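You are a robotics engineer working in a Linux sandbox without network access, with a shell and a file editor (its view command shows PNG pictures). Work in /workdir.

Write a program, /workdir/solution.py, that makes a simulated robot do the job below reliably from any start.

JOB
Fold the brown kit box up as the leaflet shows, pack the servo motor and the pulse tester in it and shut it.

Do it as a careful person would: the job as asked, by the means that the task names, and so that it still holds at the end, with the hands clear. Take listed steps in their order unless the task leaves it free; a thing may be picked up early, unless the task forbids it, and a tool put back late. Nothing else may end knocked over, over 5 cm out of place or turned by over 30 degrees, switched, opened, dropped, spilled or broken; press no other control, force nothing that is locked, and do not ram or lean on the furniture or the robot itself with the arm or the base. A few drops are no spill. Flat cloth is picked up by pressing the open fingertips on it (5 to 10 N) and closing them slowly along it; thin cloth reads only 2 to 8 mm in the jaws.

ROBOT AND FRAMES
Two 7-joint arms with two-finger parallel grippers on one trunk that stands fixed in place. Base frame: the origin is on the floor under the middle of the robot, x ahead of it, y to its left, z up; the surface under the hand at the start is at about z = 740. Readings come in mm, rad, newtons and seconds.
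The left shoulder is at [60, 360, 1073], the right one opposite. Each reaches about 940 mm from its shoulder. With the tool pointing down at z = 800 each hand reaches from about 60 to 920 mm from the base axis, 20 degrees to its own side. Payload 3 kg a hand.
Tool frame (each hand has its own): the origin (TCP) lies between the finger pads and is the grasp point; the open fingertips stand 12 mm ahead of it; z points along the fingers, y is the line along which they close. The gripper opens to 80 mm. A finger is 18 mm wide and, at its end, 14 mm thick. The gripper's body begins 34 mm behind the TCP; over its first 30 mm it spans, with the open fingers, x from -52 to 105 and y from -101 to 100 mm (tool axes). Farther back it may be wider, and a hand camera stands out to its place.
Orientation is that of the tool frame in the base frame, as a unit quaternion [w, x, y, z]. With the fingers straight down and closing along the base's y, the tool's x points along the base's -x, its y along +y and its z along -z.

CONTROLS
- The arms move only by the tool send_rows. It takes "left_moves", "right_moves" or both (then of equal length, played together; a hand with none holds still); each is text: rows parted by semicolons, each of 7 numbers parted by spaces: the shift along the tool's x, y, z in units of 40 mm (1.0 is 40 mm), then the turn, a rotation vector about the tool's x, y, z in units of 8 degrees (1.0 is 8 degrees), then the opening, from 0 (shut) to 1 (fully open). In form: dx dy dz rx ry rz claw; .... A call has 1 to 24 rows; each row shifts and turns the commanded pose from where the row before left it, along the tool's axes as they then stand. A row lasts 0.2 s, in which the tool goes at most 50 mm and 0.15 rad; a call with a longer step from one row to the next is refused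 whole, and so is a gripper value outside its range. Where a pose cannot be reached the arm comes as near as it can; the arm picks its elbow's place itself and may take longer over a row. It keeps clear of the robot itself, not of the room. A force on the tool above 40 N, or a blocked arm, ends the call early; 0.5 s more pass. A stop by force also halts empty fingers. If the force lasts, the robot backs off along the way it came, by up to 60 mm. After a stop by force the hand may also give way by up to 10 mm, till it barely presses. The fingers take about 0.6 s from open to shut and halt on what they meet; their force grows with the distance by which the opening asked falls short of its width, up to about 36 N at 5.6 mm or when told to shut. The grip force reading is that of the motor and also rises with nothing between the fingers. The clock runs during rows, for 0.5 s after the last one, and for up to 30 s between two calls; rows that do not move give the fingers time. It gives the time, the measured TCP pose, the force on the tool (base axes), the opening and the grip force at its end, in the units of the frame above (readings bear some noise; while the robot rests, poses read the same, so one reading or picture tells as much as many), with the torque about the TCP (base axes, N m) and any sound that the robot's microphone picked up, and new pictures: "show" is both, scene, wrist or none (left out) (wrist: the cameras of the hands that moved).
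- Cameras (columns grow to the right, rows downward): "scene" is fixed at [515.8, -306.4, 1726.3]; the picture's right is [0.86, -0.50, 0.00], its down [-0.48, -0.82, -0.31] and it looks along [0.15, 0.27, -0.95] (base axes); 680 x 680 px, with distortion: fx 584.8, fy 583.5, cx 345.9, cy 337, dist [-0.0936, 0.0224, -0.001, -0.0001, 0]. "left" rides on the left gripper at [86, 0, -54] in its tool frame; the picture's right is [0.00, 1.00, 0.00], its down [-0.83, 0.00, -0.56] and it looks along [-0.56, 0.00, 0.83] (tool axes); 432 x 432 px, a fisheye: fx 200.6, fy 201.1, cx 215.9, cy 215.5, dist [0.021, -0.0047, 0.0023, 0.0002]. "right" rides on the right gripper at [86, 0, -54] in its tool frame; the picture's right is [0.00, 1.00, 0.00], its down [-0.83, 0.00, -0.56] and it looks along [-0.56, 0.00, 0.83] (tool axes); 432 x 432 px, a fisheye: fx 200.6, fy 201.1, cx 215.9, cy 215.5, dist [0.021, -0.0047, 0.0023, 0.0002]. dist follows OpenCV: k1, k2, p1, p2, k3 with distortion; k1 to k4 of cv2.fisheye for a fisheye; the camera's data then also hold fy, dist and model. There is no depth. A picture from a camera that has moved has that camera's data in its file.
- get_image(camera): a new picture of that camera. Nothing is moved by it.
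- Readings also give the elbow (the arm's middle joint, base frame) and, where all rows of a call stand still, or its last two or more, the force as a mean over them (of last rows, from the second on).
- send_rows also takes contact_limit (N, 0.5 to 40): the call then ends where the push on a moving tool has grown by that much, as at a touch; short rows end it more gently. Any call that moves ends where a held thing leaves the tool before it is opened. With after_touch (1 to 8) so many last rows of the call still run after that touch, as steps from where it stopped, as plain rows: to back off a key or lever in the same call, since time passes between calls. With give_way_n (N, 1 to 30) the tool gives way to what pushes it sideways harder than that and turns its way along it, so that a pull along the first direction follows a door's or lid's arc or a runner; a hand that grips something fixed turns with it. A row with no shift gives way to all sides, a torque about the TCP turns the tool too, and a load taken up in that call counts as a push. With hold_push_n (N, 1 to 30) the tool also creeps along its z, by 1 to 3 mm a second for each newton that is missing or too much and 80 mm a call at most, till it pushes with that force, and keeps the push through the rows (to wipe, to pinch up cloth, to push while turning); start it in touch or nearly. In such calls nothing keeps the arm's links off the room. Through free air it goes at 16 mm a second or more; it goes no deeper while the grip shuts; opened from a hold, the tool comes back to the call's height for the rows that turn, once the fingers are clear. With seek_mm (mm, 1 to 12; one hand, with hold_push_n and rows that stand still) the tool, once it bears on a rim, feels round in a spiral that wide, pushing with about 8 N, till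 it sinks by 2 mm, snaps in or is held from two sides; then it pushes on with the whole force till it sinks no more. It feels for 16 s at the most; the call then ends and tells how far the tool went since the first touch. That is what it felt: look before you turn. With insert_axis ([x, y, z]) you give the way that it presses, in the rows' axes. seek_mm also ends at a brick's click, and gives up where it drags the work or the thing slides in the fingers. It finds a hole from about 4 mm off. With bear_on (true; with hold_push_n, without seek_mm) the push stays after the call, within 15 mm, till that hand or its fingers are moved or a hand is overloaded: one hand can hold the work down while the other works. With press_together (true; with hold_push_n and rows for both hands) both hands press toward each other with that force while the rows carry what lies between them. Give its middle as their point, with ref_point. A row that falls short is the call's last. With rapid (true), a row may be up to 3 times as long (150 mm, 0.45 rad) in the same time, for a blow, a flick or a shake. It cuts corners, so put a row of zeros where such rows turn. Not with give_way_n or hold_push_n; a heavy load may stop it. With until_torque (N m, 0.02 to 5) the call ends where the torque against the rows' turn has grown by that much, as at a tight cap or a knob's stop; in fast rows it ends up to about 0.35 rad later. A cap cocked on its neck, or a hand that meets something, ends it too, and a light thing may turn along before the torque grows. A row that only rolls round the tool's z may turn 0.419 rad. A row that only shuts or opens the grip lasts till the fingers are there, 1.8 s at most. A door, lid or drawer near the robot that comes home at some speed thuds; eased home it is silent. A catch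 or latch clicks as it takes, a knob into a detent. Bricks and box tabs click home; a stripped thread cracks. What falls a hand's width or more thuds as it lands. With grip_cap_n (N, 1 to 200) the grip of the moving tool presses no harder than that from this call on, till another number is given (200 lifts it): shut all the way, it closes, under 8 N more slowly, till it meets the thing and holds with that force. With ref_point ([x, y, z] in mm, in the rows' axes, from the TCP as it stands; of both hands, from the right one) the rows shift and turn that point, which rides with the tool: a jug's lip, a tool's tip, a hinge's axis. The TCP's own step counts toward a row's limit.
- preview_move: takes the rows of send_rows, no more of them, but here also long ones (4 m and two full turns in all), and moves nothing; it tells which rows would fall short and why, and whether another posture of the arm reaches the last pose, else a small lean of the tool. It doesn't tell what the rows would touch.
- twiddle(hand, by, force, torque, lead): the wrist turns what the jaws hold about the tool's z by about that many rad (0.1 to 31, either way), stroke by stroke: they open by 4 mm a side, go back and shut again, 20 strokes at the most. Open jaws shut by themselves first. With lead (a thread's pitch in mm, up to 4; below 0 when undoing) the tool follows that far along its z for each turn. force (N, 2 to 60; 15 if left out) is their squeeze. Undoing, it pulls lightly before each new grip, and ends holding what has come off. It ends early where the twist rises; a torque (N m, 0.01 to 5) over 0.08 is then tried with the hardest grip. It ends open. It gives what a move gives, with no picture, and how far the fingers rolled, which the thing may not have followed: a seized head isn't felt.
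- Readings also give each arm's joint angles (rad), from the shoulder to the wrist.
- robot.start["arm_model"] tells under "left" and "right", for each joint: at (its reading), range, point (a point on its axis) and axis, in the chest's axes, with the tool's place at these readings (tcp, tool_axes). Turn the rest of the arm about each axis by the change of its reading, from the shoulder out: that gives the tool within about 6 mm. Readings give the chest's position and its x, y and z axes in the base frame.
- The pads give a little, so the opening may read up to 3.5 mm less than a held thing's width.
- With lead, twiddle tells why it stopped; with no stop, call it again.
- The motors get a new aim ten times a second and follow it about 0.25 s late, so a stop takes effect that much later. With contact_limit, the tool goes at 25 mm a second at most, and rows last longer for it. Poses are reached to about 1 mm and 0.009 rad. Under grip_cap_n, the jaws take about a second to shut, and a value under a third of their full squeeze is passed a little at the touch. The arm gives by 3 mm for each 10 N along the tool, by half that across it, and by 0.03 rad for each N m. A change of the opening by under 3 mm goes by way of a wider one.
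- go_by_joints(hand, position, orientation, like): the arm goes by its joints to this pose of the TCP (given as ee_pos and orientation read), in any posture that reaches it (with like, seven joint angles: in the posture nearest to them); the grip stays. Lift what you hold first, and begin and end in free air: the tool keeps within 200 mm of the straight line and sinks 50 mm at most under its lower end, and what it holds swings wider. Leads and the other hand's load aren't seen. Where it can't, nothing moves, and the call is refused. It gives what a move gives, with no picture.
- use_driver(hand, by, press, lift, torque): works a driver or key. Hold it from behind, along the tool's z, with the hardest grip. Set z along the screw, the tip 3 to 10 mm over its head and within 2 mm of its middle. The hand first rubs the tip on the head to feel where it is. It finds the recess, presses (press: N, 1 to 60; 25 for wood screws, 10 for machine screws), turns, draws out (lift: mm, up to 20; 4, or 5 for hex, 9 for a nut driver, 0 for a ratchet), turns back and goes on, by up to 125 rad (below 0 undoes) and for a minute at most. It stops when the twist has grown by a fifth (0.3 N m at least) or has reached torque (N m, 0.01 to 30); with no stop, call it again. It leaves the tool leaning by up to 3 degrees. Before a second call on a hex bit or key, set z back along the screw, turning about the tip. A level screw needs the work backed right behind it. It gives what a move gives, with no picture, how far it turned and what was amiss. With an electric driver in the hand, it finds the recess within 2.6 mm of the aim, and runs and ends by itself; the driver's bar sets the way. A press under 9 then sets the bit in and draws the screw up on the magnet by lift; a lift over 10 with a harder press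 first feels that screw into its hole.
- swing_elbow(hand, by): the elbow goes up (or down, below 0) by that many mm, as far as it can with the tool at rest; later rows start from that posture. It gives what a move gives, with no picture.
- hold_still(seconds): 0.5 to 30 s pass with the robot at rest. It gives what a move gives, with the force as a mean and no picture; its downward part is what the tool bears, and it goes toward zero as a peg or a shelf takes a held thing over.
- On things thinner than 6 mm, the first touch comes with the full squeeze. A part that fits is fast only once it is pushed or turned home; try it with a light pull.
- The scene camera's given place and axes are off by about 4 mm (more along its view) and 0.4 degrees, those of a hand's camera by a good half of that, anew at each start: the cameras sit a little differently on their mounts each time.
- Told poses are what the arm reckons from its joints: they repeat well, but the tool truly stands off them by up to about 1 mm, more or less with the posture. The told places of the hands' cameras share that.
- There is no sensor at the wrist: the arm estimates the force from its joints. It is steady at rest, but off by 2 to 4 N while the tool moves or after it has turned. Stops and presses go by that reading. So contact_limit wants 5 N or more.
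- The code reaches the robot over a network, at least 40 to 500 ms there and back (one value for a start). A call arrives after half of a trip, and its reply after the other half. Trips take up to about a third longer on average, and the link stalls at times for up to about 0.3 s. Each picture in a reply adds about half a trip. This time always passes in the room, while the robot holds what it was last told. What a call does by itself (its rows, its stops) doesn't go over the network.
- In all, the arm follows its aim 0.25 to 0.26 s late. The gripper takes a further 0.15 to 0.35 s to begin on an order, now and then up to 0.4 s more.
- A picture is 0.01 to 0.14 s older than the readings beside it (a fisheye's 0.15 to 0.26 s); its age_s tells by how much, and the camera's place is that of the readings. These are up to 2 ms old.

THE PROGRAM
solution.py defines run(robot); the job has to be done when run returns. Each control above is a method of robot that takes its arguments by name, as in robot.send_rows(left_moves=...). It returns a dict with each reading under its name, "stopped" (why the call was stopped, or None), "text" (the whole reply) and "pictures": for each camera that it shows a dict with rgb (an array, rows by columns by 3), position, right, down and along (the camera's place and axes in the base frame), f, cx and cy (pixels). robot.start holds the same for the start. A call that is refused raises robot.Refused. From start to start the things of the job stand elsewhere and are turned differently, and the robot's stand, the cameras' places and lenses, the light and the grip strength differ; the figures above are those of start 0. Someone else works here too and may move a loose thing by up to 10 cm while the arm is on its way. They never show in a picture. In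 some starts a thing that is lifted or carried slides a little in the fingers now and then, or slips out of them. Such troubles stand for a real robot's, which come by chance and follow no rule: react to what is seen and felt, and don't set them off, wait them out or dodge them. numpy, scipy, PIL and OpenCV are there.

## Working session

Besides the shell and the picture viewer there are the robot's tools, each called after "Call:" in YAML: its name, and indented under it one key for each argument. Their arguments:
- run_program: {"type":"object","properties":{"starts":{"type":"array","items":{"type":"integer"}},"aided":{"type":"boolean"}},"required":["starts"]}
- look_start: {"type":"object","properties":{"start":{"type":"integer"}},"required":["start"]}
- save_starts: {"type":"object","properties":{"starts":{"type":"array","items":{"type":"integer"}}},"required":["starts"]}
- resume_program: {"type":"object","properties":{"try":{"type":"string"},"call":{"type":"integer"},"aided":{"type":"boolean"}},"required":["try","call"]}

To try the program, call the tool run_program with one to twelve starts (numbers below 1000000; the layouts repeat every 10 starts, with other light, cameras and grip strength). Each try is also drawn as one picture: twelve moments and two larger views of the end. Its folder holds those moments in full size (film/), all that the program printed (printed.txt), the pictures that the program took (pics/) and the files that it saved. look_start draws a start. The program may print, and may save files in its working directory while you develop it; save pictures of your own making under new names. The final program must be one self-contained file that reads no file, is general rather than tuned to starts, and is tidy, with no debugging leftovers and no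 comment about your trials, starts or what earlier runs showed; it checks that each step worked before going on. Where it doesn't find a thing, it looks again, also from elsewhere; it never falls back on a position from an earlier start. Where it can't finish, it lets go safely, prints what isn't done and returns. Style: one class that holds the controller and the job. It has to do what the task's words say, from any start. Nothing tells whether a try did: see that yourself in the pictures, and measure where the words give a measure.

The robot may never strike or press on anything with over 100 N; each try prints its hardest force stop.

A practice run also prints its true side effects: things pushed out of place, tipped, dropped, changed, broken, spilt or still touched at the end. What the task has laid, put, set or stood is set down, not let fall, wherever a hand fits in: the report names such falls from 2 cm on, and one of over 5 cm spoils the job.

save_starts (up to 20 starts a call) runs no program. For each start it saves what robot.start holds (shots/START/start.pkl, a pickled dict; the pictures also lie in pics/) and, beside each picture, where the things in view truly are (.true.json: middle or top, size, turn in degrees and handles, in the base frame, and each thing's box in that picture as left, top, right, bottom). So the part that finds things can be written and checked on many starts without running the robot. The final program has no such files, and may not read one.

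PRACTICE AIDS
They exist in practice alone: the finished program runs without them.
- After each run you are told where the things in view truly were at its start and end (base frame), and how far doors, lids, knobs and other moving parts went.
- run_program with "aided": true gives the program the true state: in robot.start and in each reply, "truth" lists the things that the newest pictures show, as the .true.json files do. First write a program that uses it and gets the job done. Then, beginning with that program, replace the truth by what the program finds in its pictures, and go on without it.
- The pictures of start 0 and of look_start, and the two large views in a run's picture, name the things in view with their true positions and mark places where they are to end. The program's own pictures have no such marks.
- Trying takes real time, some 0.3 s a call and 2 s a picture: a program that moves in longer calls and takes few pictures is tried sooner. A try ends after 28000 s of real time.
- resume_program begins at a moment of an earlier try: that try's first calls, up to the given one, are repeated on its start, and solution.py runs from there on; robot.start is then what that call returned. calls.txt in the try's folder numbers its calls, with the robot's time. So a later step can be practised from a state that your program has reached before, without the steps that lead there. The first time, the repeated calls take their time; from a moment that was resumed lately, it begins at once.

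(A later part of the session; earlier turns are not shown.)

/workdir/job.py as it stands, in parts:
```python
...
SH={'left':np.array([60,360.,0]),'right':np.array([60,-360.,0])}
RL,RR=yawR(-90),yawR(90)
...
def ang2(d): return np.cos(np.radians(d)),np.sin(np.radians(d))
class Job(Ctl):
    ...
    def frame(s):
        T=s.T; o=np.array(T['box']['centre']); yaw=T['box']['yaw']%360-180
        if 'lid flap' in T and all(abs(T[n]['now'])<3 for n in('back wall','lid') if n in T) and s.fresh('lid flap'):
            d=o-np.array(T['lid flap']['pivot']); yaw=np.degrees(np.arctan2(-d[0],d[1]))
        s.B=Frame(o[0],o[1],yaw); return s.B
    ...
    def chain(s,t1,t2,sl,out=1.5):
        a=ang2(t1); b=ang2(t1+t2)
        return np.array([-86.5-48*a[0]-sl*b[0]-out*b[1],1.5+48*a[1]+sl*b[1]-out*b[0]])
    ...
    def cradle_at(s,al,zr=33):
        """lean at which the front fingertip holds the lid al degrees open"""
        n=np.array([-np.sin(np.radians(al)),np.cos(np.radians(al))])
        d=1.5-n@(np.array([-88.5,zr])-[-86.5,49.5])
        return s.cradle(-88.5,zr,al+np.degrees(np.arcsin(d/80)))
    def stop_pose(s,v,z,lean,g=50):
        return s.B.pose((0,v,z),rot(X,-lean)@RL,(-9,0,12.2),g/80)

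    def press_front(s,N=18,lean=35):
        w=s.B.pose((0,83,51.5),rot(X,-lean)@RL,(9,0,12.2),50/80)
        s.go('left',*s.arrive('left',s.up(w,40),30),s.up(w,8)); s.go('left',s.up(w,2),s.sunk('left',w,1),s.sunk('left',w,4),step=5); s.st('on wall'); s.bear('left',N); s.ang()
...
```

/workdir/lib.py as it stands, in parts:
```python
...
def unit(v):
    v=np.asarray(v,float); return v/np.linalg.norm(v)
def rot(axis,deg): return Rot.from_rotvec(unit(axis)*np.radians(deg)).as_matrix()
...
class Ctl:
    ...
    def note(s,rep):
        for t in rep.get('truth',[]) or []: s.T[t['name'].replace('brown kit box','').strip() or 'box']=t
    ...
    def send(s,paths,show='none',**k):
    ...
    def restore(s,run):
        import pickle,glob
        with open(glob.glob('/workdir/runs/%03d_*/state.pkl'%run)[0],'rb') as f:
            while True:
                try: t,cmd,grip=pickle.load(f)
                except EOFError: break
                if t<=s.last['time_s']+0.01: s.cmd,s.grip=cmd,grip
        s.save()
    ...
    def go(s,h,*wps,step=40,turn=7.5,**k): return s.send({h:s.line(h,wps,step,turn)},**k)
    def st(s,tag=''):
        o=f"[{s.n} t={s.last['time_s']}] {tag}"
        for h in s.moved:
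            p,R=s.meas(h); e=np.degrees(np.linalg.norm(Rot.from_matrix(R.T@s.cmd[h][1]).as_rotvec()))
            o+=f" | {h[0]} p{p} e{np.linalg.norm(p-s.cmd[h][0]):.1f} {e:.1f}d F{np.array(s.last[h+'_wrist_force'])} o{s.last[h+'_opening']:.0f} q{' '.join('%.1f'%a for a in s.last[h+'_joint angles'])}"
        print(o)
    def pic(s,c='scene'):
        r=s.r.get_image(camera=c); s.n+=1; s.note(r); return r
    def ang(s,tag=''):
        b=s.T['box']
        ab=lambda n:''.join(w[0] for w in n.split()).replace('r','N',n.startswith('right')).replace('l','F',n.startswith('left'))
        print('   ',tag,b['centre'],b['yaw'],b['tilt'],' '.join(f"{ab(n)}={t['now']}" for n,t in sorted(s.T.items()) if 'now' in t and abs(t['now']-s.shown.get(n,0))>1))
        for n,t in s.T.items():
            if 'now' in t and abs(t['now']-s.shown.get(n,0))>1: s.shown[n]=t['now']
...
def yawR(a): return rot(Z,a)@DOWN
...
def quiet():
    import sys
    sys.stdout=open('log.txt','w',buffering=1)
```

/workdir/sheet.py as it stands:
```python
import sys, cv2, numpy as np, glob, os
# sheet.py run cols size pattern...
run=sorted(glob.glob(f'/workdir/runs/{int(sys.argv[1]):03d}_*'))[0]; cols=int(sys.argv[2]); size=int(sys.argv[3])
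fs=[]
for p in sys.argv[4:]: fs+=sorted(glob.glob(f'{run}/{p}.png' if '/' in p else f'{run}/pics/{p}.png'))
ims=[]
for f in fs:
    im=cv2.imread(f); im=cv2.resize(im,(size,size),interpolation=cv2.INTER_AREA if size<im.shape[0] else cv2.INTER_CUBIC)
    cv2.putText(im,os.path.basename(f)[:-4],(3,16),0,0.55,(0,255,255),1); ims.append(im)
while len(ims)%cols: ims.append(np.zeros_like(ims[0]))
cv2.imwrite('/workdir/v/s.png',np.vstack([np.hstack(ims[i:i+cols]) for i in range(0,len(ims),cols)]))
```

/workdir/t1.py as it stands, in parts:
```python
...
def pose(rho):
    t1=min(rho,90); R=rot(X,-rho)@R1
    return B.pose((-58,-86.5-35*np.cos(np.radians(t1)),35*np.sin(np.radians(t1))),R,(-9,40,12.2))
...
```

Call:
resume_program:
  try: "runs/026_start0"
  call: 110
  aided: true

```text
start 0: the program ran to its end; ended at 332 s after 22 calls; force stops 0; side effects: kit box roll is still touched; picture: runs/029_start0/film.png
truly, at the start (base frame, mm): brown kit box middle [680.0, -113.0, 741.0], turned 177.0 degrees; servo motor middle [675.0, 140.0, 750.0], turned 103.0 degrees; brown kit box inside top [680.0, -115.0, 743.0], turned 177.0 degrees; pulse tester middle [881.0, 118.0, 750.0], turned -160.0 degrees; brown kit box right back ear middle [569.0, -218.0, 741.0], turned to 0.0 degrees (shut 90.0, open 0.0); brown kit box right lid wing middle [574.0, -328.0, 741.0], turned to 0.0 degrees (shut 90.0, open 0.0); brown kit box lid middle [670.0, -329.0, 741.0], turned to 0.0 degrees (shut 90.0, open 0.0); brown kit box back wall middle [675.0, -224.0, 741.0], turned to -0.0 degrees (shut 90.0, open 0.0); brown kit box right side middle [574.0, -108.0, 741.0], turned to 0.0 degrees (shut 90.0, open 0.0); brown kit box lid flap middle [666.0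, -430.0, 741.0], turned to 0.0 degrees (shut 90.0, open 0.0); brown kit box left lid wing middle [765.0, -336.0, 741.0], turned to 0.0 degrees (shut 90.0, open 0.0); brown kit box left back ear middle [780.0, -228.0, 741.0], turned to 0.0 degrees (shut 90.0, open 0.0); clogged carbon filter middle [660.0, 310.0, 754.0], turned -99.0 degrees; brown kit box right front ear middle [579.0, 4.0, 741.0], turned to -0.0 degrees (shut 90.0, open 0.0); brown kit box left side middle [785.0, -118.0, 741.0], turned to 0.0 degrees (shut 90.0, open 0.0); brown kit box front wall middle [685.0, -2.0, 741.0], turned to -0.0 degrees (shut 90.0, open 0.0)
truly, at the end (base frame, mm): brown kit box middle [647.0, -57.0, 741.0], turned -179.0 degrees; servo motor middle [675.0, 140.0, 750.0], turned 103.0 degrees; brown kit box inside top [647.0, -59.0, 743.0], turned -179.0 degrees; pulse tester middle [881.0, 118.0, 750.0], turned -160.0 degrees; brown kit box wall top middle [646.0, 26.0, 790.0], turned to 83.2 degrees (shut 90.0, open 0.0); brown kit box inner wall middle [646.0, 22.0, 767.0], turned to 95.9 degrees (shut 90.0, open 0.0); brown kit box front wall middle [646.0, 29.0, 766.0], turned to 89.5 degrees (shut 90.0, open 0.0); brown kit box right front ear middle [594.0, 25.0, 766.0], turned to 89.6 degrees (shut 90.0, open 0.0); brown kit box left side middle [728.0, -57.0, 766.0], turned to 90.0 degrees (shut 90.0, open 0.0); brown kit box right side middle [565.0, -58.0, 766.0], turned to 89.6 degrees (shut 90.0, open 0.0); brown kit box lid flap middle [649.0, -274.0, 920.0], turned to 51.0 degrees (shut 90.0, open 0.0); brown kit box left back ear middle [702.0, -139.0, 765.0], turned to 91.3 degrees (shut 90.0, open 0.0); brown kit box right back ear middle [593.0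, -141.0, 766.0], turned to 90.4 degrees (shut 90.0, open 0.0); brown kit box lid middle [648.0, -231.0, 836.0], turned to 16.9 degrees (shut 90.0, open 0.0); brown kit box back wall middle [648.0, -163.0, 756.0], turned to 36.7 degrees (shut 90.0, open 0.0); brown kit box right lid wing middle [574.0, -219.0, 849.0], turned to 98.0 degrees (shut 90.0, open 0.0)
truly, parts that move: brown kit box right back ear turns from 90 (shut) to 0 (open) degrees: 0 at the start, 0 to 165.2 on the way, 90.4 at the end; brown kit box right lid wing turns from 90 (shut) to 0 (open) degrees: 0 at the start, 0 to 111.7 on the way, 98 at the end; brown kit box lid turns from 90 (shut) to 0 (open) degrees: 0 at the start, -0.2 to 42.7 on the way, 16.9 at the end; brown kit box back wall turns from 90 (shut) to 0 (open) degrees: -0 at the start, -0 to 90.5 on the way, 36.7 at the end; brown kit box right side turns from 90 (shut) to 0 (open) degrees: 0 at the start, 0 to 89.6 on the way, 89.6 at the end; brown kit box lid flap turns from 90 (shut) to 0 (open) degrees: 0 at the start, 0 to 65.6 on the way, 51 at the end; brown kit box left lid wing turns from 90 (shut) to 0 (open) degrees: 0 at the start, 0 to 111.5 on the way, 97.4 at the end; brown kit box left back ear turns from 90 (shut) to 0 (open) degrees: 0 at the start, 0 to 172 on the way, 91.3 at the end
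```

```bash
cd /workdir; cat runs/029_start0/log.txt; python3 sheet.py 29 2 600 '*scene'
```

```text
[2 t=278.6] 90 | r p[ 717.3 -155.9  761.7] e1.0 0.2d F[ 3.2 -1.4 -0.6] o50 q-0.6 1.3 1.0 1.6 -1.0 0.8 -0.9
     [645.0, -60.0, 742.0] 180.0 0 fw=89.6 iw=98.8 Fbe=91.7 Flw=111.5 Fs=88.8 lf=51.3 Nbe=79.5 Nfe=89.6 Nlw=98.0 Ns=88.8 wt=81.7
[3 t=281.2] pinched | r p[ 724.7 -125.9  761.1] e0.8 0.2d F[ 5.1 -5.1 -1.8] o6 q-0.5 1.3 1.0 1.5 -1.0 0.9 -0.9
     [645.0, -60.0, 742.0] 180.0 0 Fbe=172.0 Flw=97.5 Fs=90.0
[4 t=283.6] ear | r p[ 719.5 -164.5  821.2] e1.0 0.3d F[ 3.5 -2.2 -2.6] o50 q-0.7 1.2 1.1 1.6 -1.0 0.9 -0.9
     [646.0, -60.0, 742.0] -180.0 0 Fbe=91.5
[6 t=291.7] 90 | r p[ 574.5 -156.4  761.9] e1.1 0.3d F[ 3.  -1.9  0.5] o50 q-0.8 1.1 1.0 2.1 -1.1 0.6 -0.6
     [648.0, -60.0, 742.0] -179.0 0 Nbe=92.2 Nlw=111.7
[7 t=294.3] pinched | r p[ 569.  -125.8  761.7] e1.1 0.3d F[ 3.8 -1.7 -1.2] o12 q-0.7 1.1 1.0 2.1 -1.2 0.6 -0.6
     [647.0, -60.0, 742.0] -180.0 0 Nbe=165.2 Nlw=98.1
[8 t=297.1] ear | r p[ 572.2 -165.5  821.8] e1.1 0.4d F[ 3.6 -1.8 -1.3] o50 q-0.9 1.0 1.1 2.2 -1.0 0.6 -0.7
     [647.0, -60.0, 742.0] -180.0 0 Nbe=90.5
     [647.0, -60.0, 742.0] -180.0 0 
[12 t=307.8] on wall | l p[646.4  23.1 806.7] e4.2 0.4d F[ 5.   2.2 12.6] o50 q-0.6 1.3 1.1 1.8 -0.9 0.5 -0.8
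[13 t=309.0] bear | l p[646.4  23.6 806.7] e6.0 0.4d F[ 6.6  0.9 14.2] o50 q-0.6 1.3 1.1 1.8 -0.9 0.5 -0.8
     [647.0, -60.0, 742.0] -180.0 0 wt=80.2
[15 t=313.5] under | r p[ 648.5 -377.5  758.9] e1.2 0.2d F[ 3.4 -5.  -2.4] o40 q-1.2 1.3 1.1 1.9 -0.9 0.8 -1.3
     [646.0, -60.0, 742.0] -180.0 0 lf=65.6
[16 t=315.7] E 30 | r p[ 647.9 -336.8  835.9] e1.4 0.2d F[ 3.3 -3.1 -2.3] o40 q-1.3 1.3 1.2 2.0 -0.8 0.9 -1.3
     [647.0, -57.0, 742.0] -179.0 0 iw=96.4 l=22.1 lf=51.3 wt=82.7
False [648.0, -191.0, 751.0]
[17 t=317.9] E 60 | r p[ 647.7 -269.6  895.6] e1.5 0.2d F[ 2.7 -2.3 -3.6] o40 q-1.2 1.3 1.3 2.0 -0.7 0.8 -1.2
     [647.0, -57.0, 746.0] -179.0 3 bw=23.8 l=34.4
True [648.0, -187.0, 772.0]
[18 t=320.2] E 90 | r p[ 647.  -187.5  928.6] e1.1 0.2d F[ 4.2 -2.4 -3.1] o40 q-1.1 1.2 1.4 2.0 -0.7 0.8 -1.0
     [647.0, -58.0, 744.0] -179.0 2 bw=53.9
True [648.0, -171.0, 786.0]
[19 t=322.4] E 115 | r p[ 646.4 -113.4  926.2] e1.4 0.2d F[ 4.7 -3.4 -2. ] o40 q-0.9 1.1 1.3 2.0 -0.8 0.8 -0.9
     [647.0, -58.0, 742.0] -179.0 1 bw=79.1 l=33.3
True [648.0, -153.0, 790.0]
[20 t=324.5] E 135 | r p[646.2 -59.2 901.5] e0.9 0.2d F[ 4.8 -2.4 -1.3] o40 q-0.6 1.1 1.2 1.9 -0.8 0.8 -0.8
     [647.0, -57.0, 743.0] -179.0 1 bw=90.5 l=42.7
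True [648.0, -143.0, 792.0]
[22 t=331.1] left it | r p[ 649.  -400.1  922. ] e1.8 0.2d F[ 3.  -1.8 -1. ] o40 q-1.3 0.9 1.3 2.0 -0.9 1.1 -1.1
     [647.0, -57.0, 741.0] -179.0 0 bw=36.7 l=16.9
```

```bash
cd /workdir; cat >> job.py <<'E'

    def pull(s,h,name,dist=110,lean=27):
        t=s.T[name]; c=np.array(t['centre'],float); a=c-SH[h]; a[2]=0; a=unit(a)
        psi=np.degrees(np.arctan2(a[1],a[0])); R=rot(np.cross(a,Z),lean)@yawR(psi)
        G=lambda d,z,g:(np.array([c[0],c[1],740+z])-a*d-R@[0,0,12.2],R,g/80)
        s.go(h,G(90,90,80),G(2,40,80)); s.go(h,G(2,11,80),step=15); s.st('at'); s.go(h,*[G(2,11,0)]*3,grip_cap_n=12); s.st('grasp')
        s.go(h,G(dist,12,0),step=20); s.go(h,*[G(dist,12,80)]*3,G(dist+10,90,80),step=25,show='wrist'); s.st('pulled'); print(s.T[name])
    def pack(s,name,v):
        t=s.T[name]; c=np.array(t['centre'],float)
        a=min((t['yaw']+k*180 for k in range(-3,3)),key=lambda a:abs(a+70))
        R=yawR(a)
        G=lambda z,g:(np.array([c[0],c[1],740+z+12.2]),R,g/80)
        s.go('left',G(110,70),G(40,70),show='wrist'); s.go('left',G(7,70),step=15); s.go('left',*[G(7,0)]*3,grip_cap_n=20); s.st('grasp')
        P=lambda z,g:s.B.pose((0,v,z),RL,(0,0,12.2),g/80)
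        s.go('left',G(75,0),P(75,0),P(40,0),step=30); s.go('left',P(10.5,0),step=10); s.st('down')
        s.go('left',*[P(10.5,56)]*3,P(110,56),step=25,show='wrist'); s.st('packed'); print(s.T[name])
    def shut(s):
        def body(E,lam=35):
            t1=np.interp(E,[54,100,142],[37,68,90]); v,z=s.chain(t1,E-t1,148)
            return s.B.pose((0,v,z),rot(X,lam)@yawR(0),(0,101,-34),1)
        def tip(E):
            t1=np.interp(E,[54,100,135],[37,68,88]); v,z=s.chain(t1,E-t1,82)
            return s.B.pose((0,v,z),rot(X,np.interp(E,[100,135],[35,45]))@yawR(0),(0,54,12.2),1)
        w=body(54); w=(w[0]-s.B.R@Y*35,)+w[1:]
        s.go('right',(w[0]-s.B.R@Y*40+Z*90,)+w[1:],w); s.st('behind'); s.ang()
        s.send({'right':[body(E) for E in np.linspace(54,100,9)]},show='scene'); s.st('100'); s.ang()
        s.send({'right':[tip(E) for E in np.linspace(102,135,7)]+[s.cradle_at(41)]},show='both'); s.st('cradle'); s.ang()
        p,R=s.cmd['left']; Yb=s.B.R@Y
        s.go('left',(p+Z*20,R),(p+Z*30+Yb*70,R),step=20)
        s.send({'right':[s.cradle_at(a) for a in np.linspace(41,22,6)[1:]]},show='both'); s.st('22'); s.ang()
        def fl(al,ph,l=25):
            d=np.radians(al-ph); e=np.array([np.cos(d),np.sin(d)]); n=np.array([-e[1],e[0]])
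            v,z=np.array([-86.5,49.5])+163*np.array(ang2(al))+l*e+1.5*n
            return s.stop_pose(v,z,30)
        w=fl(22,35)
        s.go('left',(w[0]+Yb*40+Z*10,)+w[1:],w,step=20)
        s.send({'left':[fl(22,ph) for ph in np.linspace(35,98,8)[1:]]},show='both'); s.st('flap'); s.ang()
        s.send({'left':[fl(18,101),fl(14,104),s.stop_pose(75,64,30),s.stop_pose(76,64,30)],'right':[s.cradle_at(a) for a in(18,14,12,10)]},show='both'); s.st('in'); s.ang()
        s.go('left',s.stop_pose(90,66,30),s.stop_pose(130,100,30),step=15); s.st('off'); s.ang()
        s.send({'right':[s.cradle_at(a) for a in(7,4,1,-1,-2,-2)]},show='both'); s.st('shut'); s.ang()
        p,R=s.cmd['right']
        s.go('right',(p-Yb*8+Z*8,R),(p-Yb*40+Z*70,R),(p-Yb*200+Z*120,R),step=20,show='both'); s.st('free'); s.ang()
        s.last=s.r.hold_still(seconds=5); s.note(s.last); s.pic(); s.ang()
E
cat > solution.py <<'E'
import sys
sys.path.insert(0,'/workdir')
from job import *
def run(robot):
    quiet()
    c=Job(robot); c.restore(29); c.frame()
    p,R=c.cmd['left']; c.go('left',(p+Z*20,R),(p+Z*80,R),(p+Z*100+Y*60,RL),step=30)
    c.pack('servo motor',32)
    c.pull('left','pulse tester')
    c.pack('pulse tester',-33)
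    c.frame(); c.press_front(10)
    c.shut()
E
tail -2 runs/029_start0/calls.txt
```

```text
131 328.6 s send_rows
132 331.1 s send_rows
```

Call:
resume_program:
  try: "runs/029_start0"
  call: 132
  aided: true

```text
start 0: the program ran to its end; ended at 421 s after 33 calls; force stops 0; side effects: none; picture: runs/030_start0/film.png
truly, at the start (base frame, mm): brown kit box middle [680.0, -113.0, 741.0], turned 177.0 degrees; servo motor middle [675.0, 140.0, 750.0], turned 103.0 degrees; brown kit box inside top [680.0, -115.0, 743.0], turned 177.0 degrees; pulse tester middle [881.0, 118.0, 750.0], turned -160.0 degrees; brown kit box right back ear middle [569.0, -218.0, 741.0], turned to 0.0 degrees (shut 90.0, open 0.0); brown kit box right lid wing middle [574.0, -328.0, 741.0], turned to 0.0 degrees (shut 90.0, open 0.0); brown kit box lid middle [670.0, -329.0, 741.0], turned to 0.0 degrees (shut 90.0, open 0.0); brown kit box back wall middle [675.0, -224.0, 741.0], turned to -0.0 degrees (shut 90.0, open 0.0); brown kit box right side middle [574.0, -108.0, 741.0], turned to 0.0 degrees (shut 90.0, open 0.0); brown kit box lid flap middle [666.0, -430.0, 741.0], turned to 0.0 degrees (shut 90.0, open 0.0); brown kit box left lid wing middle [765.0, -336.0, 741.0], turned to 0.0 degrees (shut 90.0, open 0.0); brown kit box left back ear middle [780.0, -228.0, 741.0], turned to 0.0 degrees (shut 90.0, open 0.0); clogged carbon filter middle [660.0, 310.0, 754.0], turned -99.0 degrees; brown kit box right front ear middle [579.0, 4.0, 741.0], turned to -0.0 degrees (shut 90.0, open 0.0); brown kit box left side middle [785.0, -118.0, 741.0], turned to 0.0 degrees (shut 90.0, open 0.0); brown kit box front wall middle [685.0, -2.0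, 741.0], turned to -0.0 degrees (shut 90.0, open 0.0)
truly, at the end (base frame, mm): brown kit box middle [647.0, -55.0, 741.0], turned -179.0 degrees; brown kit box inside top [647.0, -56.0, 743.0], turned -179.0 degrees; brown kit box wall top middle [645.0, 29.0, 790.0], turned to 83.1 degrees (shut 90.0, open 0.0); brown kit box front wall middle [645.0, 32.0, 766.0], turned to 89.4 degrees (shut 90.0, open 0.0); brown kit box inner wall middle [645.0, 25.0, 767.0], turned to 96.0 degrees (shut 90.0, open 0.0); brown kit box lid flap middle [645.0, 21.0, 767.0], turned to 86.1 degrees (shut 90.0, open 0.0); brown kit box right front ear middle [593.0, 28.0, 766.0], turned to 89.6 degrees (shut 90.0, open 0.0); brown kit box lid middle [647.0, -62.0, 788.0], turned to 93.6 degrees (shut 90.0, open 0.0); brown kit box left lid wing middle [722.0, -57.0, 769.0], turned to 96.9 degrees (shut 90.0, open 0.0); brown kit box right lid wing middle [572.0, -60.0, 770.0], turned to 97.4 degrees (shut 90.0, open 0.0); brown kit box left side middle [728.0, -53.0, 766.0], turned to 89.9 degrees (shut 90.0, open 0.0); brown kit box right side middle [565.0, -56.0, 766.0], turned to 89.5 degrees (shut 90.0, open 0.0); brown kit box back wall middle [649.0, -142.0, 766.0], turned to 87.5 degrees (shut 90.0, open 0.0); clogged carbon filter middle [660.0, 310.0, 754.0], turned -99.0 degrees; white knob nut middle [800.0, 415.0, 823.0], turned -90.0 degrees; absorber grille middle [800.0, 490.0, 822.0], turned -90.0 degrees
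truly, parts that move: brown kit box right back ear turns from 90 (shut) to 0 (open) degrees: 0 at the start, 0 to 165.2 on the way, 89.4 at the end; brown kit box right lid wing turns from 90 (shut) to 0 (open) degrees: 0 at the start, 0 to 111.7 on the way, 97.4 at the end; brown kit box lid turns from 90 (shut) to 0 (open) degrees: 0 at the start, -0.2 to 93.6 on the way, 93.6 at the end; brown kit box back wall turns from 90 (shut) to 0 (open) degrees: -0 at the start, -0 to 90.6 on the way, 87.5 at the end; brown kit box right side turns from 90 (shut) to 0 (open) degrees: 0 at the start, 0 to 89.6 on the way, 89.5 at the end; brown kit box lid flap turns from 90 (shut) to 0 (open) degrees: 0 at the start, 0 to 91.3 on the way, 86.1 at the end; brown kit box left lid wing turns from 90 (shut) to 0 (open) degrees: 0 at the start, 0 to 111.5 on the way, 96.9 at the end; brown kit box left back ear turns from 90 (shut) to 0 (open) degrees: 0 at the start, 0 to 172 on the way, 89.3 at the end
```

```bash
cd /workdir; cat runs/030_start0/log.txt; ls runs/030_start0/pics | grep png | tr '\n' ' '
```

```text
[4 t=340.4] grasp | l p[674.7 140.3 758.5] e0.8 0.1d F[1.  2.9 0.3] o42 q-0.4 1.1 0.9 1.7 -1.0 0.9 -0.4
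[6 t=345.3] down | l p[646.5 -24.1 762.6] e0.9 0.3d F[ 1.2  2.9 -0.6] o42 q-0.1 1.2 0.9 1.5 -1.0 1.0 -0.5
[7 t=348.0] packed | l p[646.5 -23.8 861.9] e1.2 0.3d F[ 2.1  3.4 -1.8] o56 q-0.2 1.0 1.0 1.5 -0.9 1.1 -0.5
{'name': 'servo motor', 'centre': [646.0, -25.0, 753.0], 'size': [54.0, 42.0, 20.0], 'yaw': 91.0, 'tilt': 0, 'foot_top_z': [743.0, 763.0]}
[9 t=353.4] at | l p[873.3 121.2 762.2] e1.2 0.0d F[ 1.9 -1.8  2.1] o80 q-0.1 1.4 0.7 0.9 -1.0 0.6 0.4
[10 t=358.0] grasp | l p[873.8 120.9 761.7] e0.8 0.1d F[ 2.8 -0.7  1.2] o40 q-0.1 1.4 0.7 0.9 -1.0 0.6 0.4
[12 t=362.9] pulled | l p[760.  154.8 839.8] e1.8 0.1d F[2.3 0.3 0.5] o80 q-0.3 0.9 0.6 1.7 -1.1 0.4 0.7
{'name': 'pulse tester', 'centre': [792.0, 145.0, 750.0], 'size': [64.0, 40.0, 21.0], 'yaw': 164.0, 'tilt': 0, 'foot_top_z': [740.0, 761.0]}
[15 t=370.1] grasp | l p[791.6 146.  758.9] e1.1 0.4d F[ 1.6 -0.1 -0.1] o39 q-0.1 1.3 0.7 1.1 -0.8 1.0 0.3
[17 t=375.7] down | l p[647.9 -89.1 762.8] e1.0 0.5d F[1.8 3.6 0.1] o39 q0.1 1.3 0.9 1.2 -1.0 1.1 -0.5
[18 t=378.4] packed | l p[647.6 -89.3 861.8] e0.8 0.2d F[ 2.5  2.4 -1.1] o56 q0.0 1.1 1.0 1.3 -0.9 1.2 -0.5
{'name': 'pulse tester', 'centre': [648.0, -90.0, 753.0], 'size': [64.0, 40.0, 21.0], 'yaw': 91.0, 'tilt': 0, 'foot_top_z': [743.0, 764.0]}
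[20 t=383.5] on wall | l p[645.7  26.2 806.5] e4.0 0.3d F[3.9 3.9 8.1] o50 q-0.6 1.3 1.1 1.8 -0.9 0.5 -0.8
     [647.0, -57.0, 741.0] -179.0 0 bw=36.1 fw=89.4 iw=95.9 Fbe=91.3 Flw=97.4 Fs=90.0 l=16.6 lf=51.0 Nbe=90.3 Nfe=89.6 Nlw=98.0 Ns=89.6 wt=83.2
[21 t=387.6] behind | r p[ 651.8 -367.7  803.8] e0.9 0.2d F[ 0.9 -0.6  0.9] o80 q-1.1 1.1 1.0 2.0 -0.4 0.7 -0.0
     [647.0, -57.0, 741.0] -179.0 0 
[22 t=390.4] 100 | r p[ 648.6 -200.1  846.4] e1.0 0.2d F[ 0.4 -0.5 -0.8] o80 q-0.9 1.0 1.1 2.0 -0.4 0.6 0.2
     [647.0, -57.0, 741.0] -179.0 0 bw=71.6 l=26.6
[23 t=393.2] cradle | r p[ 647.8 -128.6  813.7] e2.3 0.2d F[ 2.3 -1.1 -0.3] o80 q-0.8 1.3 1.1 2.0 -0.3 0.5 0.1
     [647.0, -57.0, 742.0] -179.0 0 bw=90.6 l=47.6
[25 t=397.7] 22 | r p[ 647.5 -117.9  805.7] e1.2 0.4d F[-0.2 -0.3  3. ] o80 q-0.6 1.0 0.9 2.0 -0.4 0.5 0.3
     [647.0, -54.0, 741.0] -179.0 0 l=66.1 lf=45.1
[27 t=402.4] flap | l p[645.2  30.7 832.8] e1.7 0.2d F[2.  6.9 2.4] o50 q-0.6 1.2 1.1 1.8 -0.9 0.6 -0.7
     [647.0, -55.0, 741.0] -179.0 0 bw=85.0 Fbe=89.3 l=73.6 lf=89.4 Nbe=89.2
[28 t=404.8] in | l p[644.8  33.8 810.9] e1.4 0.2d F[4.2 4.3 2. ] o50 q-0.6 1.2 1.1 1.8 -0.9 0.6 -0.7 | r p[ 647.4 -112.6  801.1] e1.7 0.2d F[-0.6 -4.   1.2] o80 q-0.5 0.9 0.8 1.9 -0.5 0.5 0.5
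     [647.0, -55.0, 741.0] -179.0 0 bw=86.5 l=82.8 lf=91.3
[29 t=407.4] off | l p[644.3  87.6 846.6] e0.9 0.4d F[3.9 2.7 0.4] o50 q-0.7 1.2 1.2 1.9 -0.9 0.6 -0.8
     [647.0, -55.0, 741.0] -179.0 0 
[30 t=409.8] shut | r p[ 647.5 -107.7  793.7] e1.4 0.3d F[-0.3 -1.3  2.4] o80 q-0.3 0.8 0.7 1.9 -0.5 0.6 0.7
     [647.0, -55.0, 741.0] -179.0 0 l=93.5 lf=86.2
[31 t=414.1] free | r p[ 651.2 -307.8  913.4] e1.1 0.3d F[ 0.8 -0.6  0.4] o80 q-0.8 0.5 0.9 2.0 -0.3 0.8 0.2
     [647.0, -55.0, 741.0] -179.0 0 
     [647.0, -55.0, 741.0] -179.0 0 
183_scene.png 185_left.png 190_left.png 196_left.png 197_left.png 203_left.png 207_scene.png 208_right.png 208_scene.png 210_right.png 210_scene.png 212_left.png 212_scene.png 213_left.png 213_right.png 213_scene.png 215_right.png 215_scene.png 216_right.png 216_scene.png 218_scene.png 
```

```bash
cd /workdir; python3 sheet.py 30 4 432 185_left 190_left 196_left 197_left 203_left 208_right 210_right 212_left 213_left 213_right 215_right 216_right
```

```text
(no output)
```

View /workdir/v/s.png

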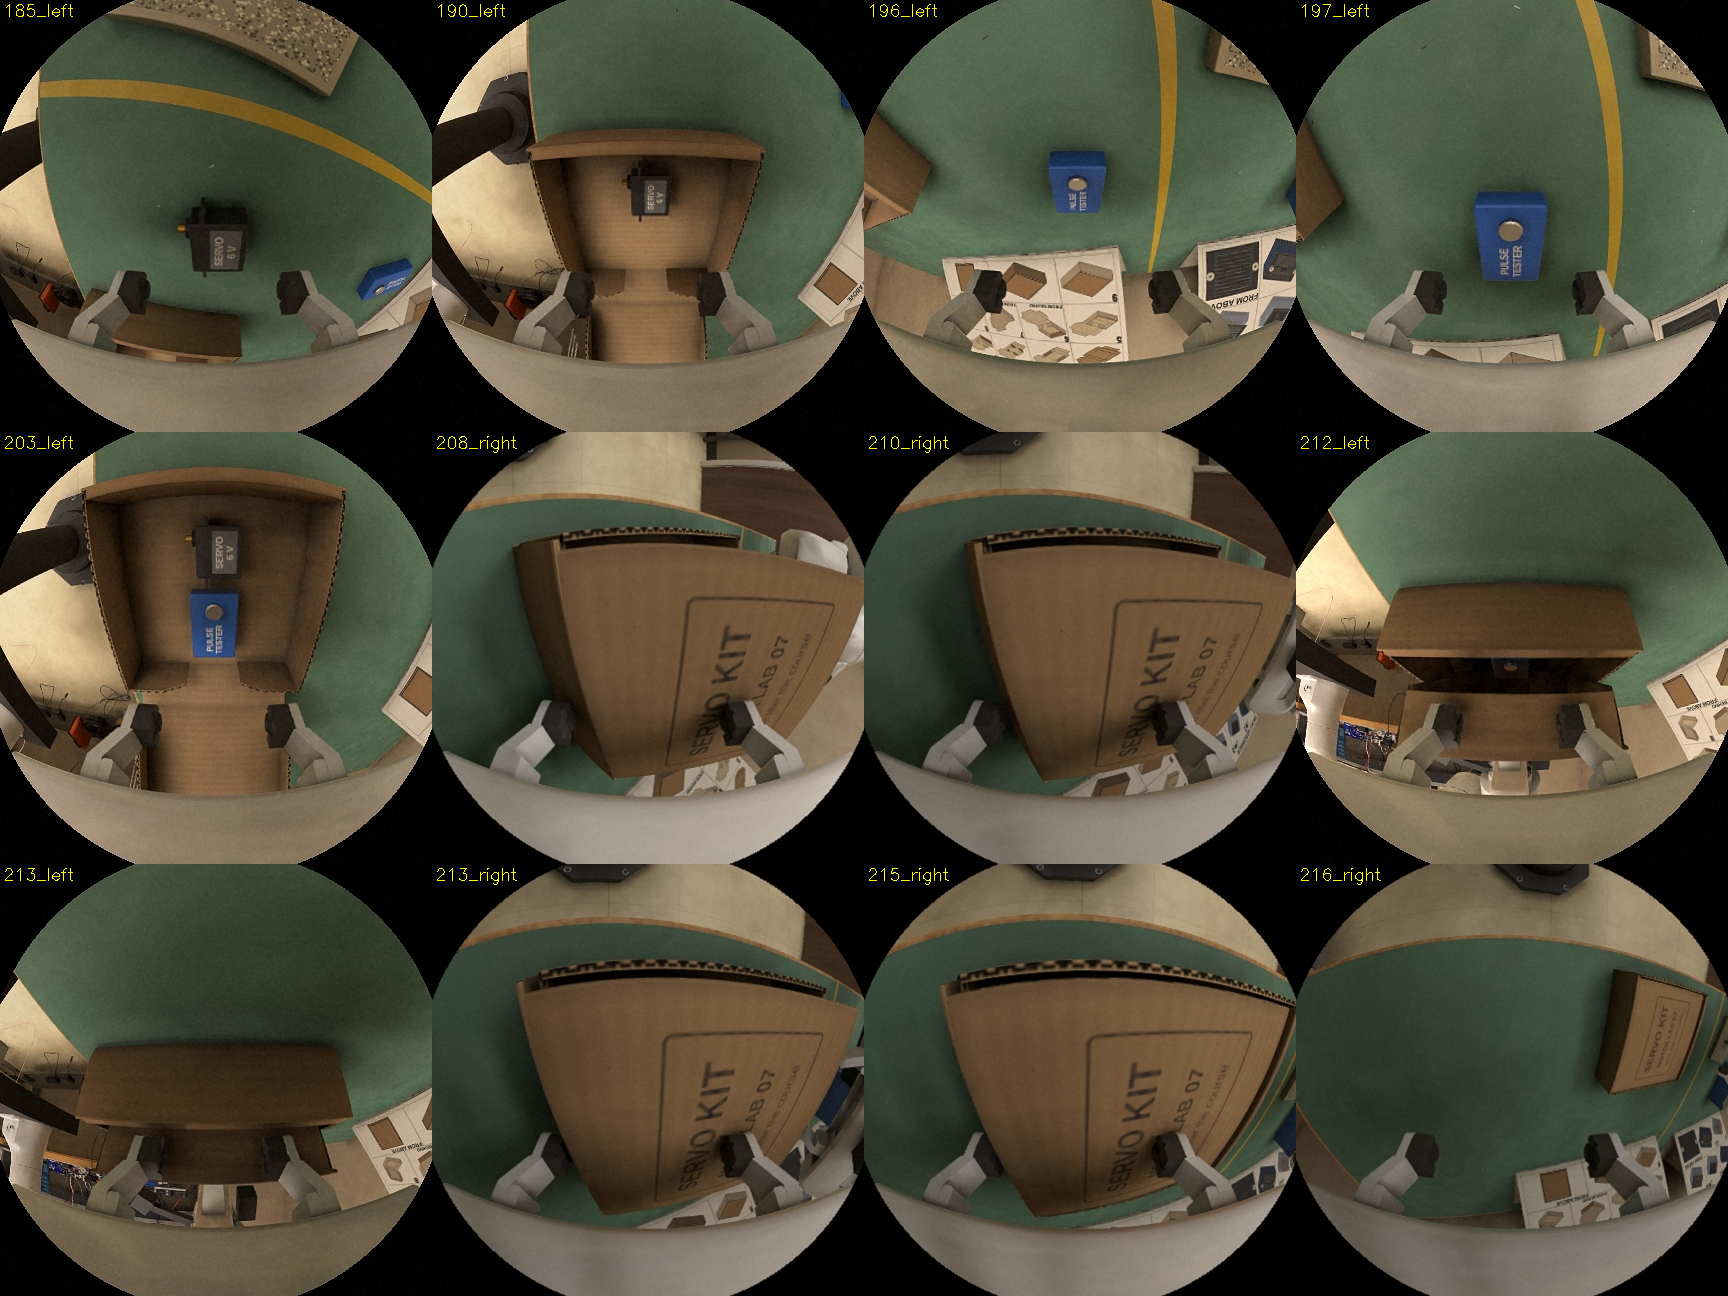

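View /workdir/runs/030_start0/film.png

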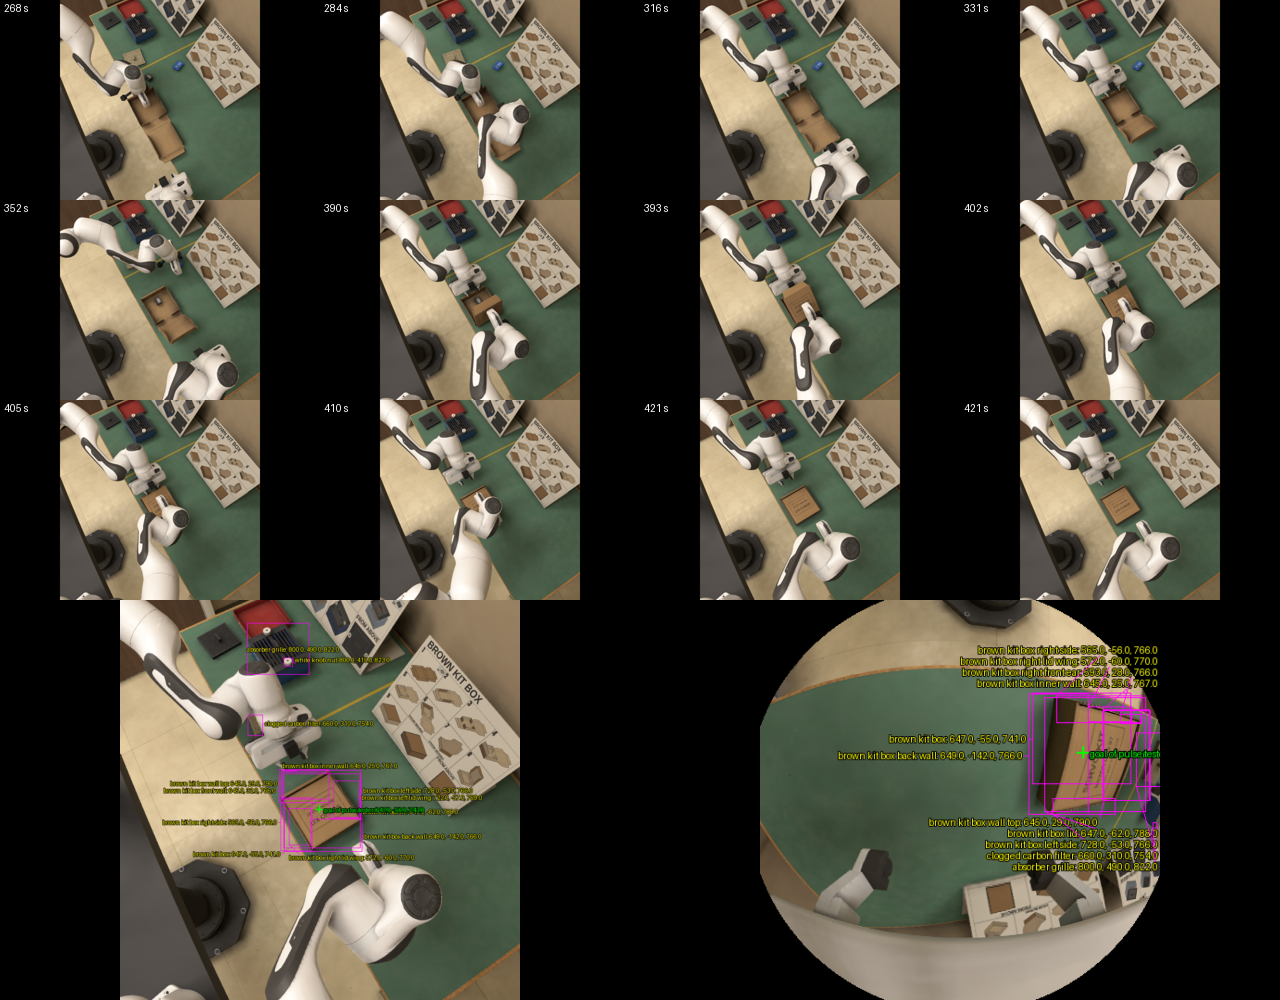

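```bash
cd /workdir; for r in 002 003; do echo "== $r"; sed -n '4,22p' runs/${r}_start0/solution.py | cut -c1-190; done; for r in 013 014 015 016 017 018 019 023 024; do echo "== $r"; sed -n '6,40p' runs/${r}_start0/solution.py | cut -c1-220; done
```

```text
== 002
    sys.path.insert(0,'/workdir')
    import lib, time, numpy as np
    from lib import rot, DOWN, X, Y, Z
    c=lib.Ctl(robot)
    print(len(robot.start['truth']))
    t=time.time()
    r=c.go('right',([620,-200,900],DOWN,0)); print(r['text'], r.keys(), time.time()-t); c.st()
    t=time.time()
    r=c.pic('scene'); print(r.keys(), r.get('text'), time.time()-t)
    # look at the right hand with the left camera
    R=rot(Z,-90)@rot(Y,-50)@DOWN
    r=c.go('left',([620,-20,900],R,1),show='wrist'); c.st(); print(r['text'])
    r=c.go('right',([620,-170,900],rot(Z,90)@DOWN,0.5),show='both'); c.st(); c.pic('left')
    print(robot.preview_move(left_moves='0 0 2 0 0 0 1; 0 0 2 0 0 0 1;0 0 2 0 0 0 1'))
== 003
def run(robot):
    c=Ctl(robot); B=Frame(680,-113,-2.7)
    RL=yawR(-90); RR=rot(Y,-5)@yawR(90)   # right: tool y = -u
    tp=(0,40,12)
    c.send({'left':c.line('left',[B.pose((20,70,120),RL,g=0),B.pose((20,70,12),RL)]),
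            'right':c.line('right',[B.pose((-135,-60,120),RR,tp,1),B.pose((-135,-60,12),RR,tp)])}); c.st()
    c.go('left',B.pose((20,70,-1),RL),step=3); c.st('press')
    c.go('right',B.pose((-135,-60,1.2),RR,tp),step=3); c.st('down')
    for u in(-131,-129.5,-128.5):
        c.go('right',B.pose((u,-60,1.2),RR,tp),step=1); c.st(u)
    def arc(a,r,dz=0):
        a=np.radians(a); return B.pose((-81.5-r*np.cos(a),-60,1.2+dz+r*np.sin(a)),RR,tp)
    for a0,a1 in((0,10),(10,20),(20,35)):
        c.go('right',*[arc(a,47) for a in np.linspace(a0,a1,5)[1:]],show='wrist'); c.st(a1); c.ang()
    for top in(60,90,110,130,150):
        c.go('right',*[arc(a,40) for a in np.arange(35,top+1,5)],show='wrist'); c.st(top); c.ang()
        c.go('right',*[arc(a,40) for a in np.arange(top,14,-10)],show='wrist'); c.st('rel'); c.ang()
    robot.hold_still(seconds=20); c.pic('right'); c.ang()
== 013
    c=Job(robot); c.restore(12); c.B=Frame(581,-113,0); c.E=36
    f=lambda th,ph=25: c.scoop_pose((81.5,-58,1.5),X,48,RR,th,ph,12,push=2)
    c.sweep('right',f,120,155,hold=2)
    c.sweep('right',f,155,70)
    p,R=c.cmd['right']; c.go('right',(p+(8,0,60),R)); c.st('off'); c.ang()
    c.frame()
    f=c.near(81.5,48,-62,c.hold('left',5,97,yawR(-180),80))
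    c.sweep('right',f,0,90)
    c.sweep('right',f,90,155,hold=2,show='both')
    c.sweep('right',f,155,70)
    p,R=c.cmd['right']; c.go('right',(p+(-8,0,60),R)); c.st('off'); c.ang()
    c.frame()
    c.ear('right',-1,-1); c.ear('right',1,-1); c.pic('right'); c.ang()
    c.frame()
    a,b=c.hold('right',0,-58,RR,80)
    w=c.B.pose((0,140,110),RL,g=1)
    c.both(c.above('left',w),a); c.go('right',*b,step=6,show='both'); c.st('held'); c.ang()
    c.frame()
    c.ear('left',1,1); c.ear('left',-1,1); c.pic('left'); c.ang()
== 014
    c=Job(robot); c.restore(13); c.E=36
    c.frame()
    try: f=c.near(81.5,48,-62,c.hold('left',5,97,yawR(-180),80))
    finally: print(c.last['text'][:1500])
== 015
    c=Job(robot); c.restore(13); c.E=36
    c.frame()
    f=c.near(81.5,48,-62,c.hold('left',5,97,yawR(-180),80))
    c.sweep('right',f,0,90)
    c.sweep('right',f,90,152,hold=2,show='both')
    c.sweep('right',f,152,70)
    p,R=c.cmd['right']; c.go('right',(p+(-8,0,60),R)); c.st('off'); c.ang()
    c.frame()
    c.ear('right',-1,-1); c.ear('right',1,-1); c.pic('right'); c.ang()
    c.frame()
    a,b=c.hold('right',0,-58,RR,80)
    w=c.B.pose((40,170,110),RL,g=1)
    c.both(c.park('left'),c.park('right',40))
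    c.both([w],a); c.go('right',*b,step=6,show='both'); c.st('held'); c.ang()
    c.frame()
    c.ear('left',1,1); c.ear('left',-1,1); c.pic('left'); c.ang()
== 016
    c=Job(robot); c.restore(13); c.E=36
    c.frame()
    f=c.near(81.5,48,-62,c.hold('left',5,97,yawR(-180),80))
    c.sweep('right',f,0,90)
    c.sweep('right',f,90,152,hold=2,show='both')
    c.sweep('right',f,152,70)
    p,R=c.cmd['right']; c.go('right',(p+(-8,0,60),R)); c.st('off'); c.ang()
    c.frame()
    c.ear('right',-1,-1); c.ear('right',1,-1); c.pic('right'); c.ang()
    c.frame()
    a,b=c.hold('right',0,-58,RR,80)
    w=c.B.pose((40,170,110),RL,g=1)
    c.both(c.park('left'),c.park('right',40))
    c.both([w],a); c.go('right',*b,step=6,show='both'); c.st('held'); c.bear('right'); c.ang()
    c.frame()
    c.ear('left',1,1); c.ear('left',-1,1); c.pic('left'); c.ang()
== 017
    c=Job(robot); c.restore(16); c.E=36
    c.frame()
    c.ear('right',-1,-1); c.ear('right',1,-1); c.pic('right'); c.ang()
    c.frame()
    a,b=c.hold('right',0,-58,RR,80)
    w=c.B.pose((40,170,110),RL,g=1)
    c.both(c.park('left'),c.park('right',40))
    c.both([w],a); c.go('right',*b,step=6,show='both'); c.st('held'); c.bear('right'); c.ang()
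    c.frame()
    c.ear('left',1,1); c.ear('left',-1,1); c.pic('left'); c.ang()
== 018
    c=Job(robot); c.restore(16); c.E=36
    c.frame(); c.st()
    c.go('right',*c.park('right',30)); c.st(); c.elbow('right')
    c.ear('right',-1,-1); c.ear('right',1,-1); c.pic('right'); c.ang(); print(c.last['right_elbow'])
    c.frame()
    a,b=c.hold('right',0,-58,RR,80)
    w=c.B.pose((40,170,110),RL,g=1)
    c.both(c.park('left'),c.park('right',40)); c.elbow('left')
    c.both([w],a); c.go('right',*b,step=6,show='both'); c.st('held'); c.bear('right'); c.ang()
    c.frame()
    c.ear('left',1,1); c.ear('left',-1,1); c.pic('left'); c.ang()
== 019
    c=Job(robot); c.restore(18); c.E=36
    c.frame()
    w=c.front_pose(0,push=-10)
    c.go('left',*c.park('left',60),*c.arrive('left',w,10),c.up(w,30)); c.go('left',w,step=10,show='both'); c.st('ready'); c.ang()
    for a,b in((0,20),(20,45),(45,70),(70,100),(100,130),(130,170)):
        c.sweep('left',c.front_pose,a,b,show='both' if b in(100,170) else 'none')
    c.sweep('left',c.front_pose,170,100)
    c.sweep('left',c.front_pose,100,50,show='both')
== 023
    c=Job(robot); c.restore(22); c.E=36
    c.B=Frame(580,-113,0)
    P=lambda z,g: c.B.pose((40,83,z),yawR(0),(0,0,12.2),g/80)
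    for z in(-3,-6,-9):
        c.go('left',P(z,0),step=5); c.st(z); c.ang()
        if c.last['left_wrist_force'][2]>29: break
    for cap in(15,8,4):
        c.go('left',P(z,0),P(z,0),grip_cap_n=cap); c.st(f'cap{cap}'); c.ang()
    c.pic('left')
    c.go('left',P(z,30),P(z,30),P(z,30),grip_cap_n=200); c.st('open'); c.ang()
    c.go('left',P(12,30),step=5); c.st('open'); c.ang()
    c.go('left',P(90,30),show='both'); c.st('off'); c.ang()
== 024
    c=Job(robot); c.restore(23)
    c.frame(); c.go('right',*c.park('right',140))
    c.drag(Frame(572,-25,0))
    f=c.far(77,39.5,-23,-153,-258,lean=15)
    c.sweep('right',f,38,120)
    c.sweep('right',lambda t:f(t,np.interp(t,[120,175],[18,6])),120,175,hold=2,show='both')
    c.sweep('right',lambda t:f(t,np.interp(t,[120,175],[18,6])),175,85)
    c.frame()
    f=c.near(77,39.5,-262,c.hold('left',12,-160,RL,40),lean=15)
    c.sweep('right',f,0,120)
    c.sweep('right',lambda t:f(t,np.interp(t,[120,175],[25,6])),120,175,hold=2,show='both')
    c.sweep('right',lambda t:f(t,np.interp(t,[120,175],[25,6])),175,85)
    c.frame()
    w=c.flap_pose(0,push=-10)
    c.go('right',*c.park('right',60),*c.arrive('right',w,10),c.up(w,30)); c.go('right',w,step=10); c.st('ready'); c.ang()
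    c.sweep('right',c.flap_pose,0,100,show='both')
    c.sweep('right',c.flap_pose,100,45,show='both')
```

```bash
cd /workdir; python3 - <<'E'
import json,glob,pickle
for s in range(20):
    T=json.load(open(glob.glob(f'shots/{s}/pics/*scene*.true.json')[0]))['things']
    st=pickle.load(open(f'shots/{s}/start.pkl','rb'))
    print(s,[t['foot_top_z'][0] for t in T if t['name']=='brown kit box'],st['left_ee_pos'],st['right_ee_pos'],[round(a) for a in st['pictures']['scene']['position']],round(st['pictures']['left']['f']),[(t['centre'],t['yaw']) for t in T if t['name']=='leaflet'])
E
```

```text
0 [740.0] [541.3, 212.7, 1078.5] [541.6, -271.3, 994.8] [516, -306, 1726] 201 []
1 [740.0] [588.9, 268.3, 1058.3] [558.1, -192.0, 994.4] [548, -315, 1723] 201 []
2 [740.0] [497.6, 155.9, 1072.7] [580.9, -339.2, 1003.8] [519, 88, 1730] 201 []
3 [740.0] [431.2, 288.9, 1003.4] [519.8, -200.6, 1003.2] [517, -145, 1749] 201 []
4 [740.0] [513.1, 157.1, 1012.5] [561.2, -360.2, 1067.4] [425, -1154, 1648] 201 []
5 [740.0] [667.0, 201.8, 1050.5] [527.6, -242.1, 995.1] [480, -107, 1787] 201 []
6 [740.0] [673.6, 183.9, 978.7] [556.6, -229.7, 1049.3] [524, -95, 1749] 201 []
7 [740.0] [537.9, 330.8, 1004.2] [550.6, -174.9, 1074.4] [503, -170, 1716] 201 []
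8 [740.0] [579.8, 366.5, 1031.8] [654.4, -242.2, 1046.7] [513, 205, 1741] 201 []
9 [740.0] [686.3, 112.8, 1054.4] [512.0, -379.3, 1010.8] [533, -240, 1733] 201 []
10 [740.0] [465.0, 243.9, 1049.2] [627.4, -215.3, 1053.7] [562, 101, 1769] 201 []
11 [740.0] [485.6, 219.1, 1041.9] [503.5, -169.7, 1034.4] [589, -74, 1778] 201 []
12 [740.0] [554.7, 152.7, 1026.4] [478.2, -331.3, 1060.2] [440, 15, 1705] 201 []
13 [740.0] [453.2, 292.9, 1023.3] [527.3, -149.4, 1047.9] [521, 64, 1748] 201 []
14 [740.0] [553.1, 98.7, 1058.7] [467.8, -322.4, 1007.5] [660, -802, 1552] 201 []
15 [740.0] [542.0, 232.8, 1040.6] [571.6, -317.6, 1055.2] [547, -176, 1798] 201 []
16 [740.0] [516.3, 162.9, 1032.3] [535.9, -299.7, 987.2] [452, -713, 1533] 201 []
17 [740.0] [324.9, 685.4, 972.3] [567.2, -203.3, 1070.9] [530, -212, 1903] 201 []
18 [740.0] [475.1, 303.4, 1069.7] [575.4, -108.2, 1030.8] [499, 268, 1727] 201 []
19 [740.0] [659.6, 115.9, 1012.1] [589.6, -370.4, 1011.1] [529, -413, 1712] 201 []
```

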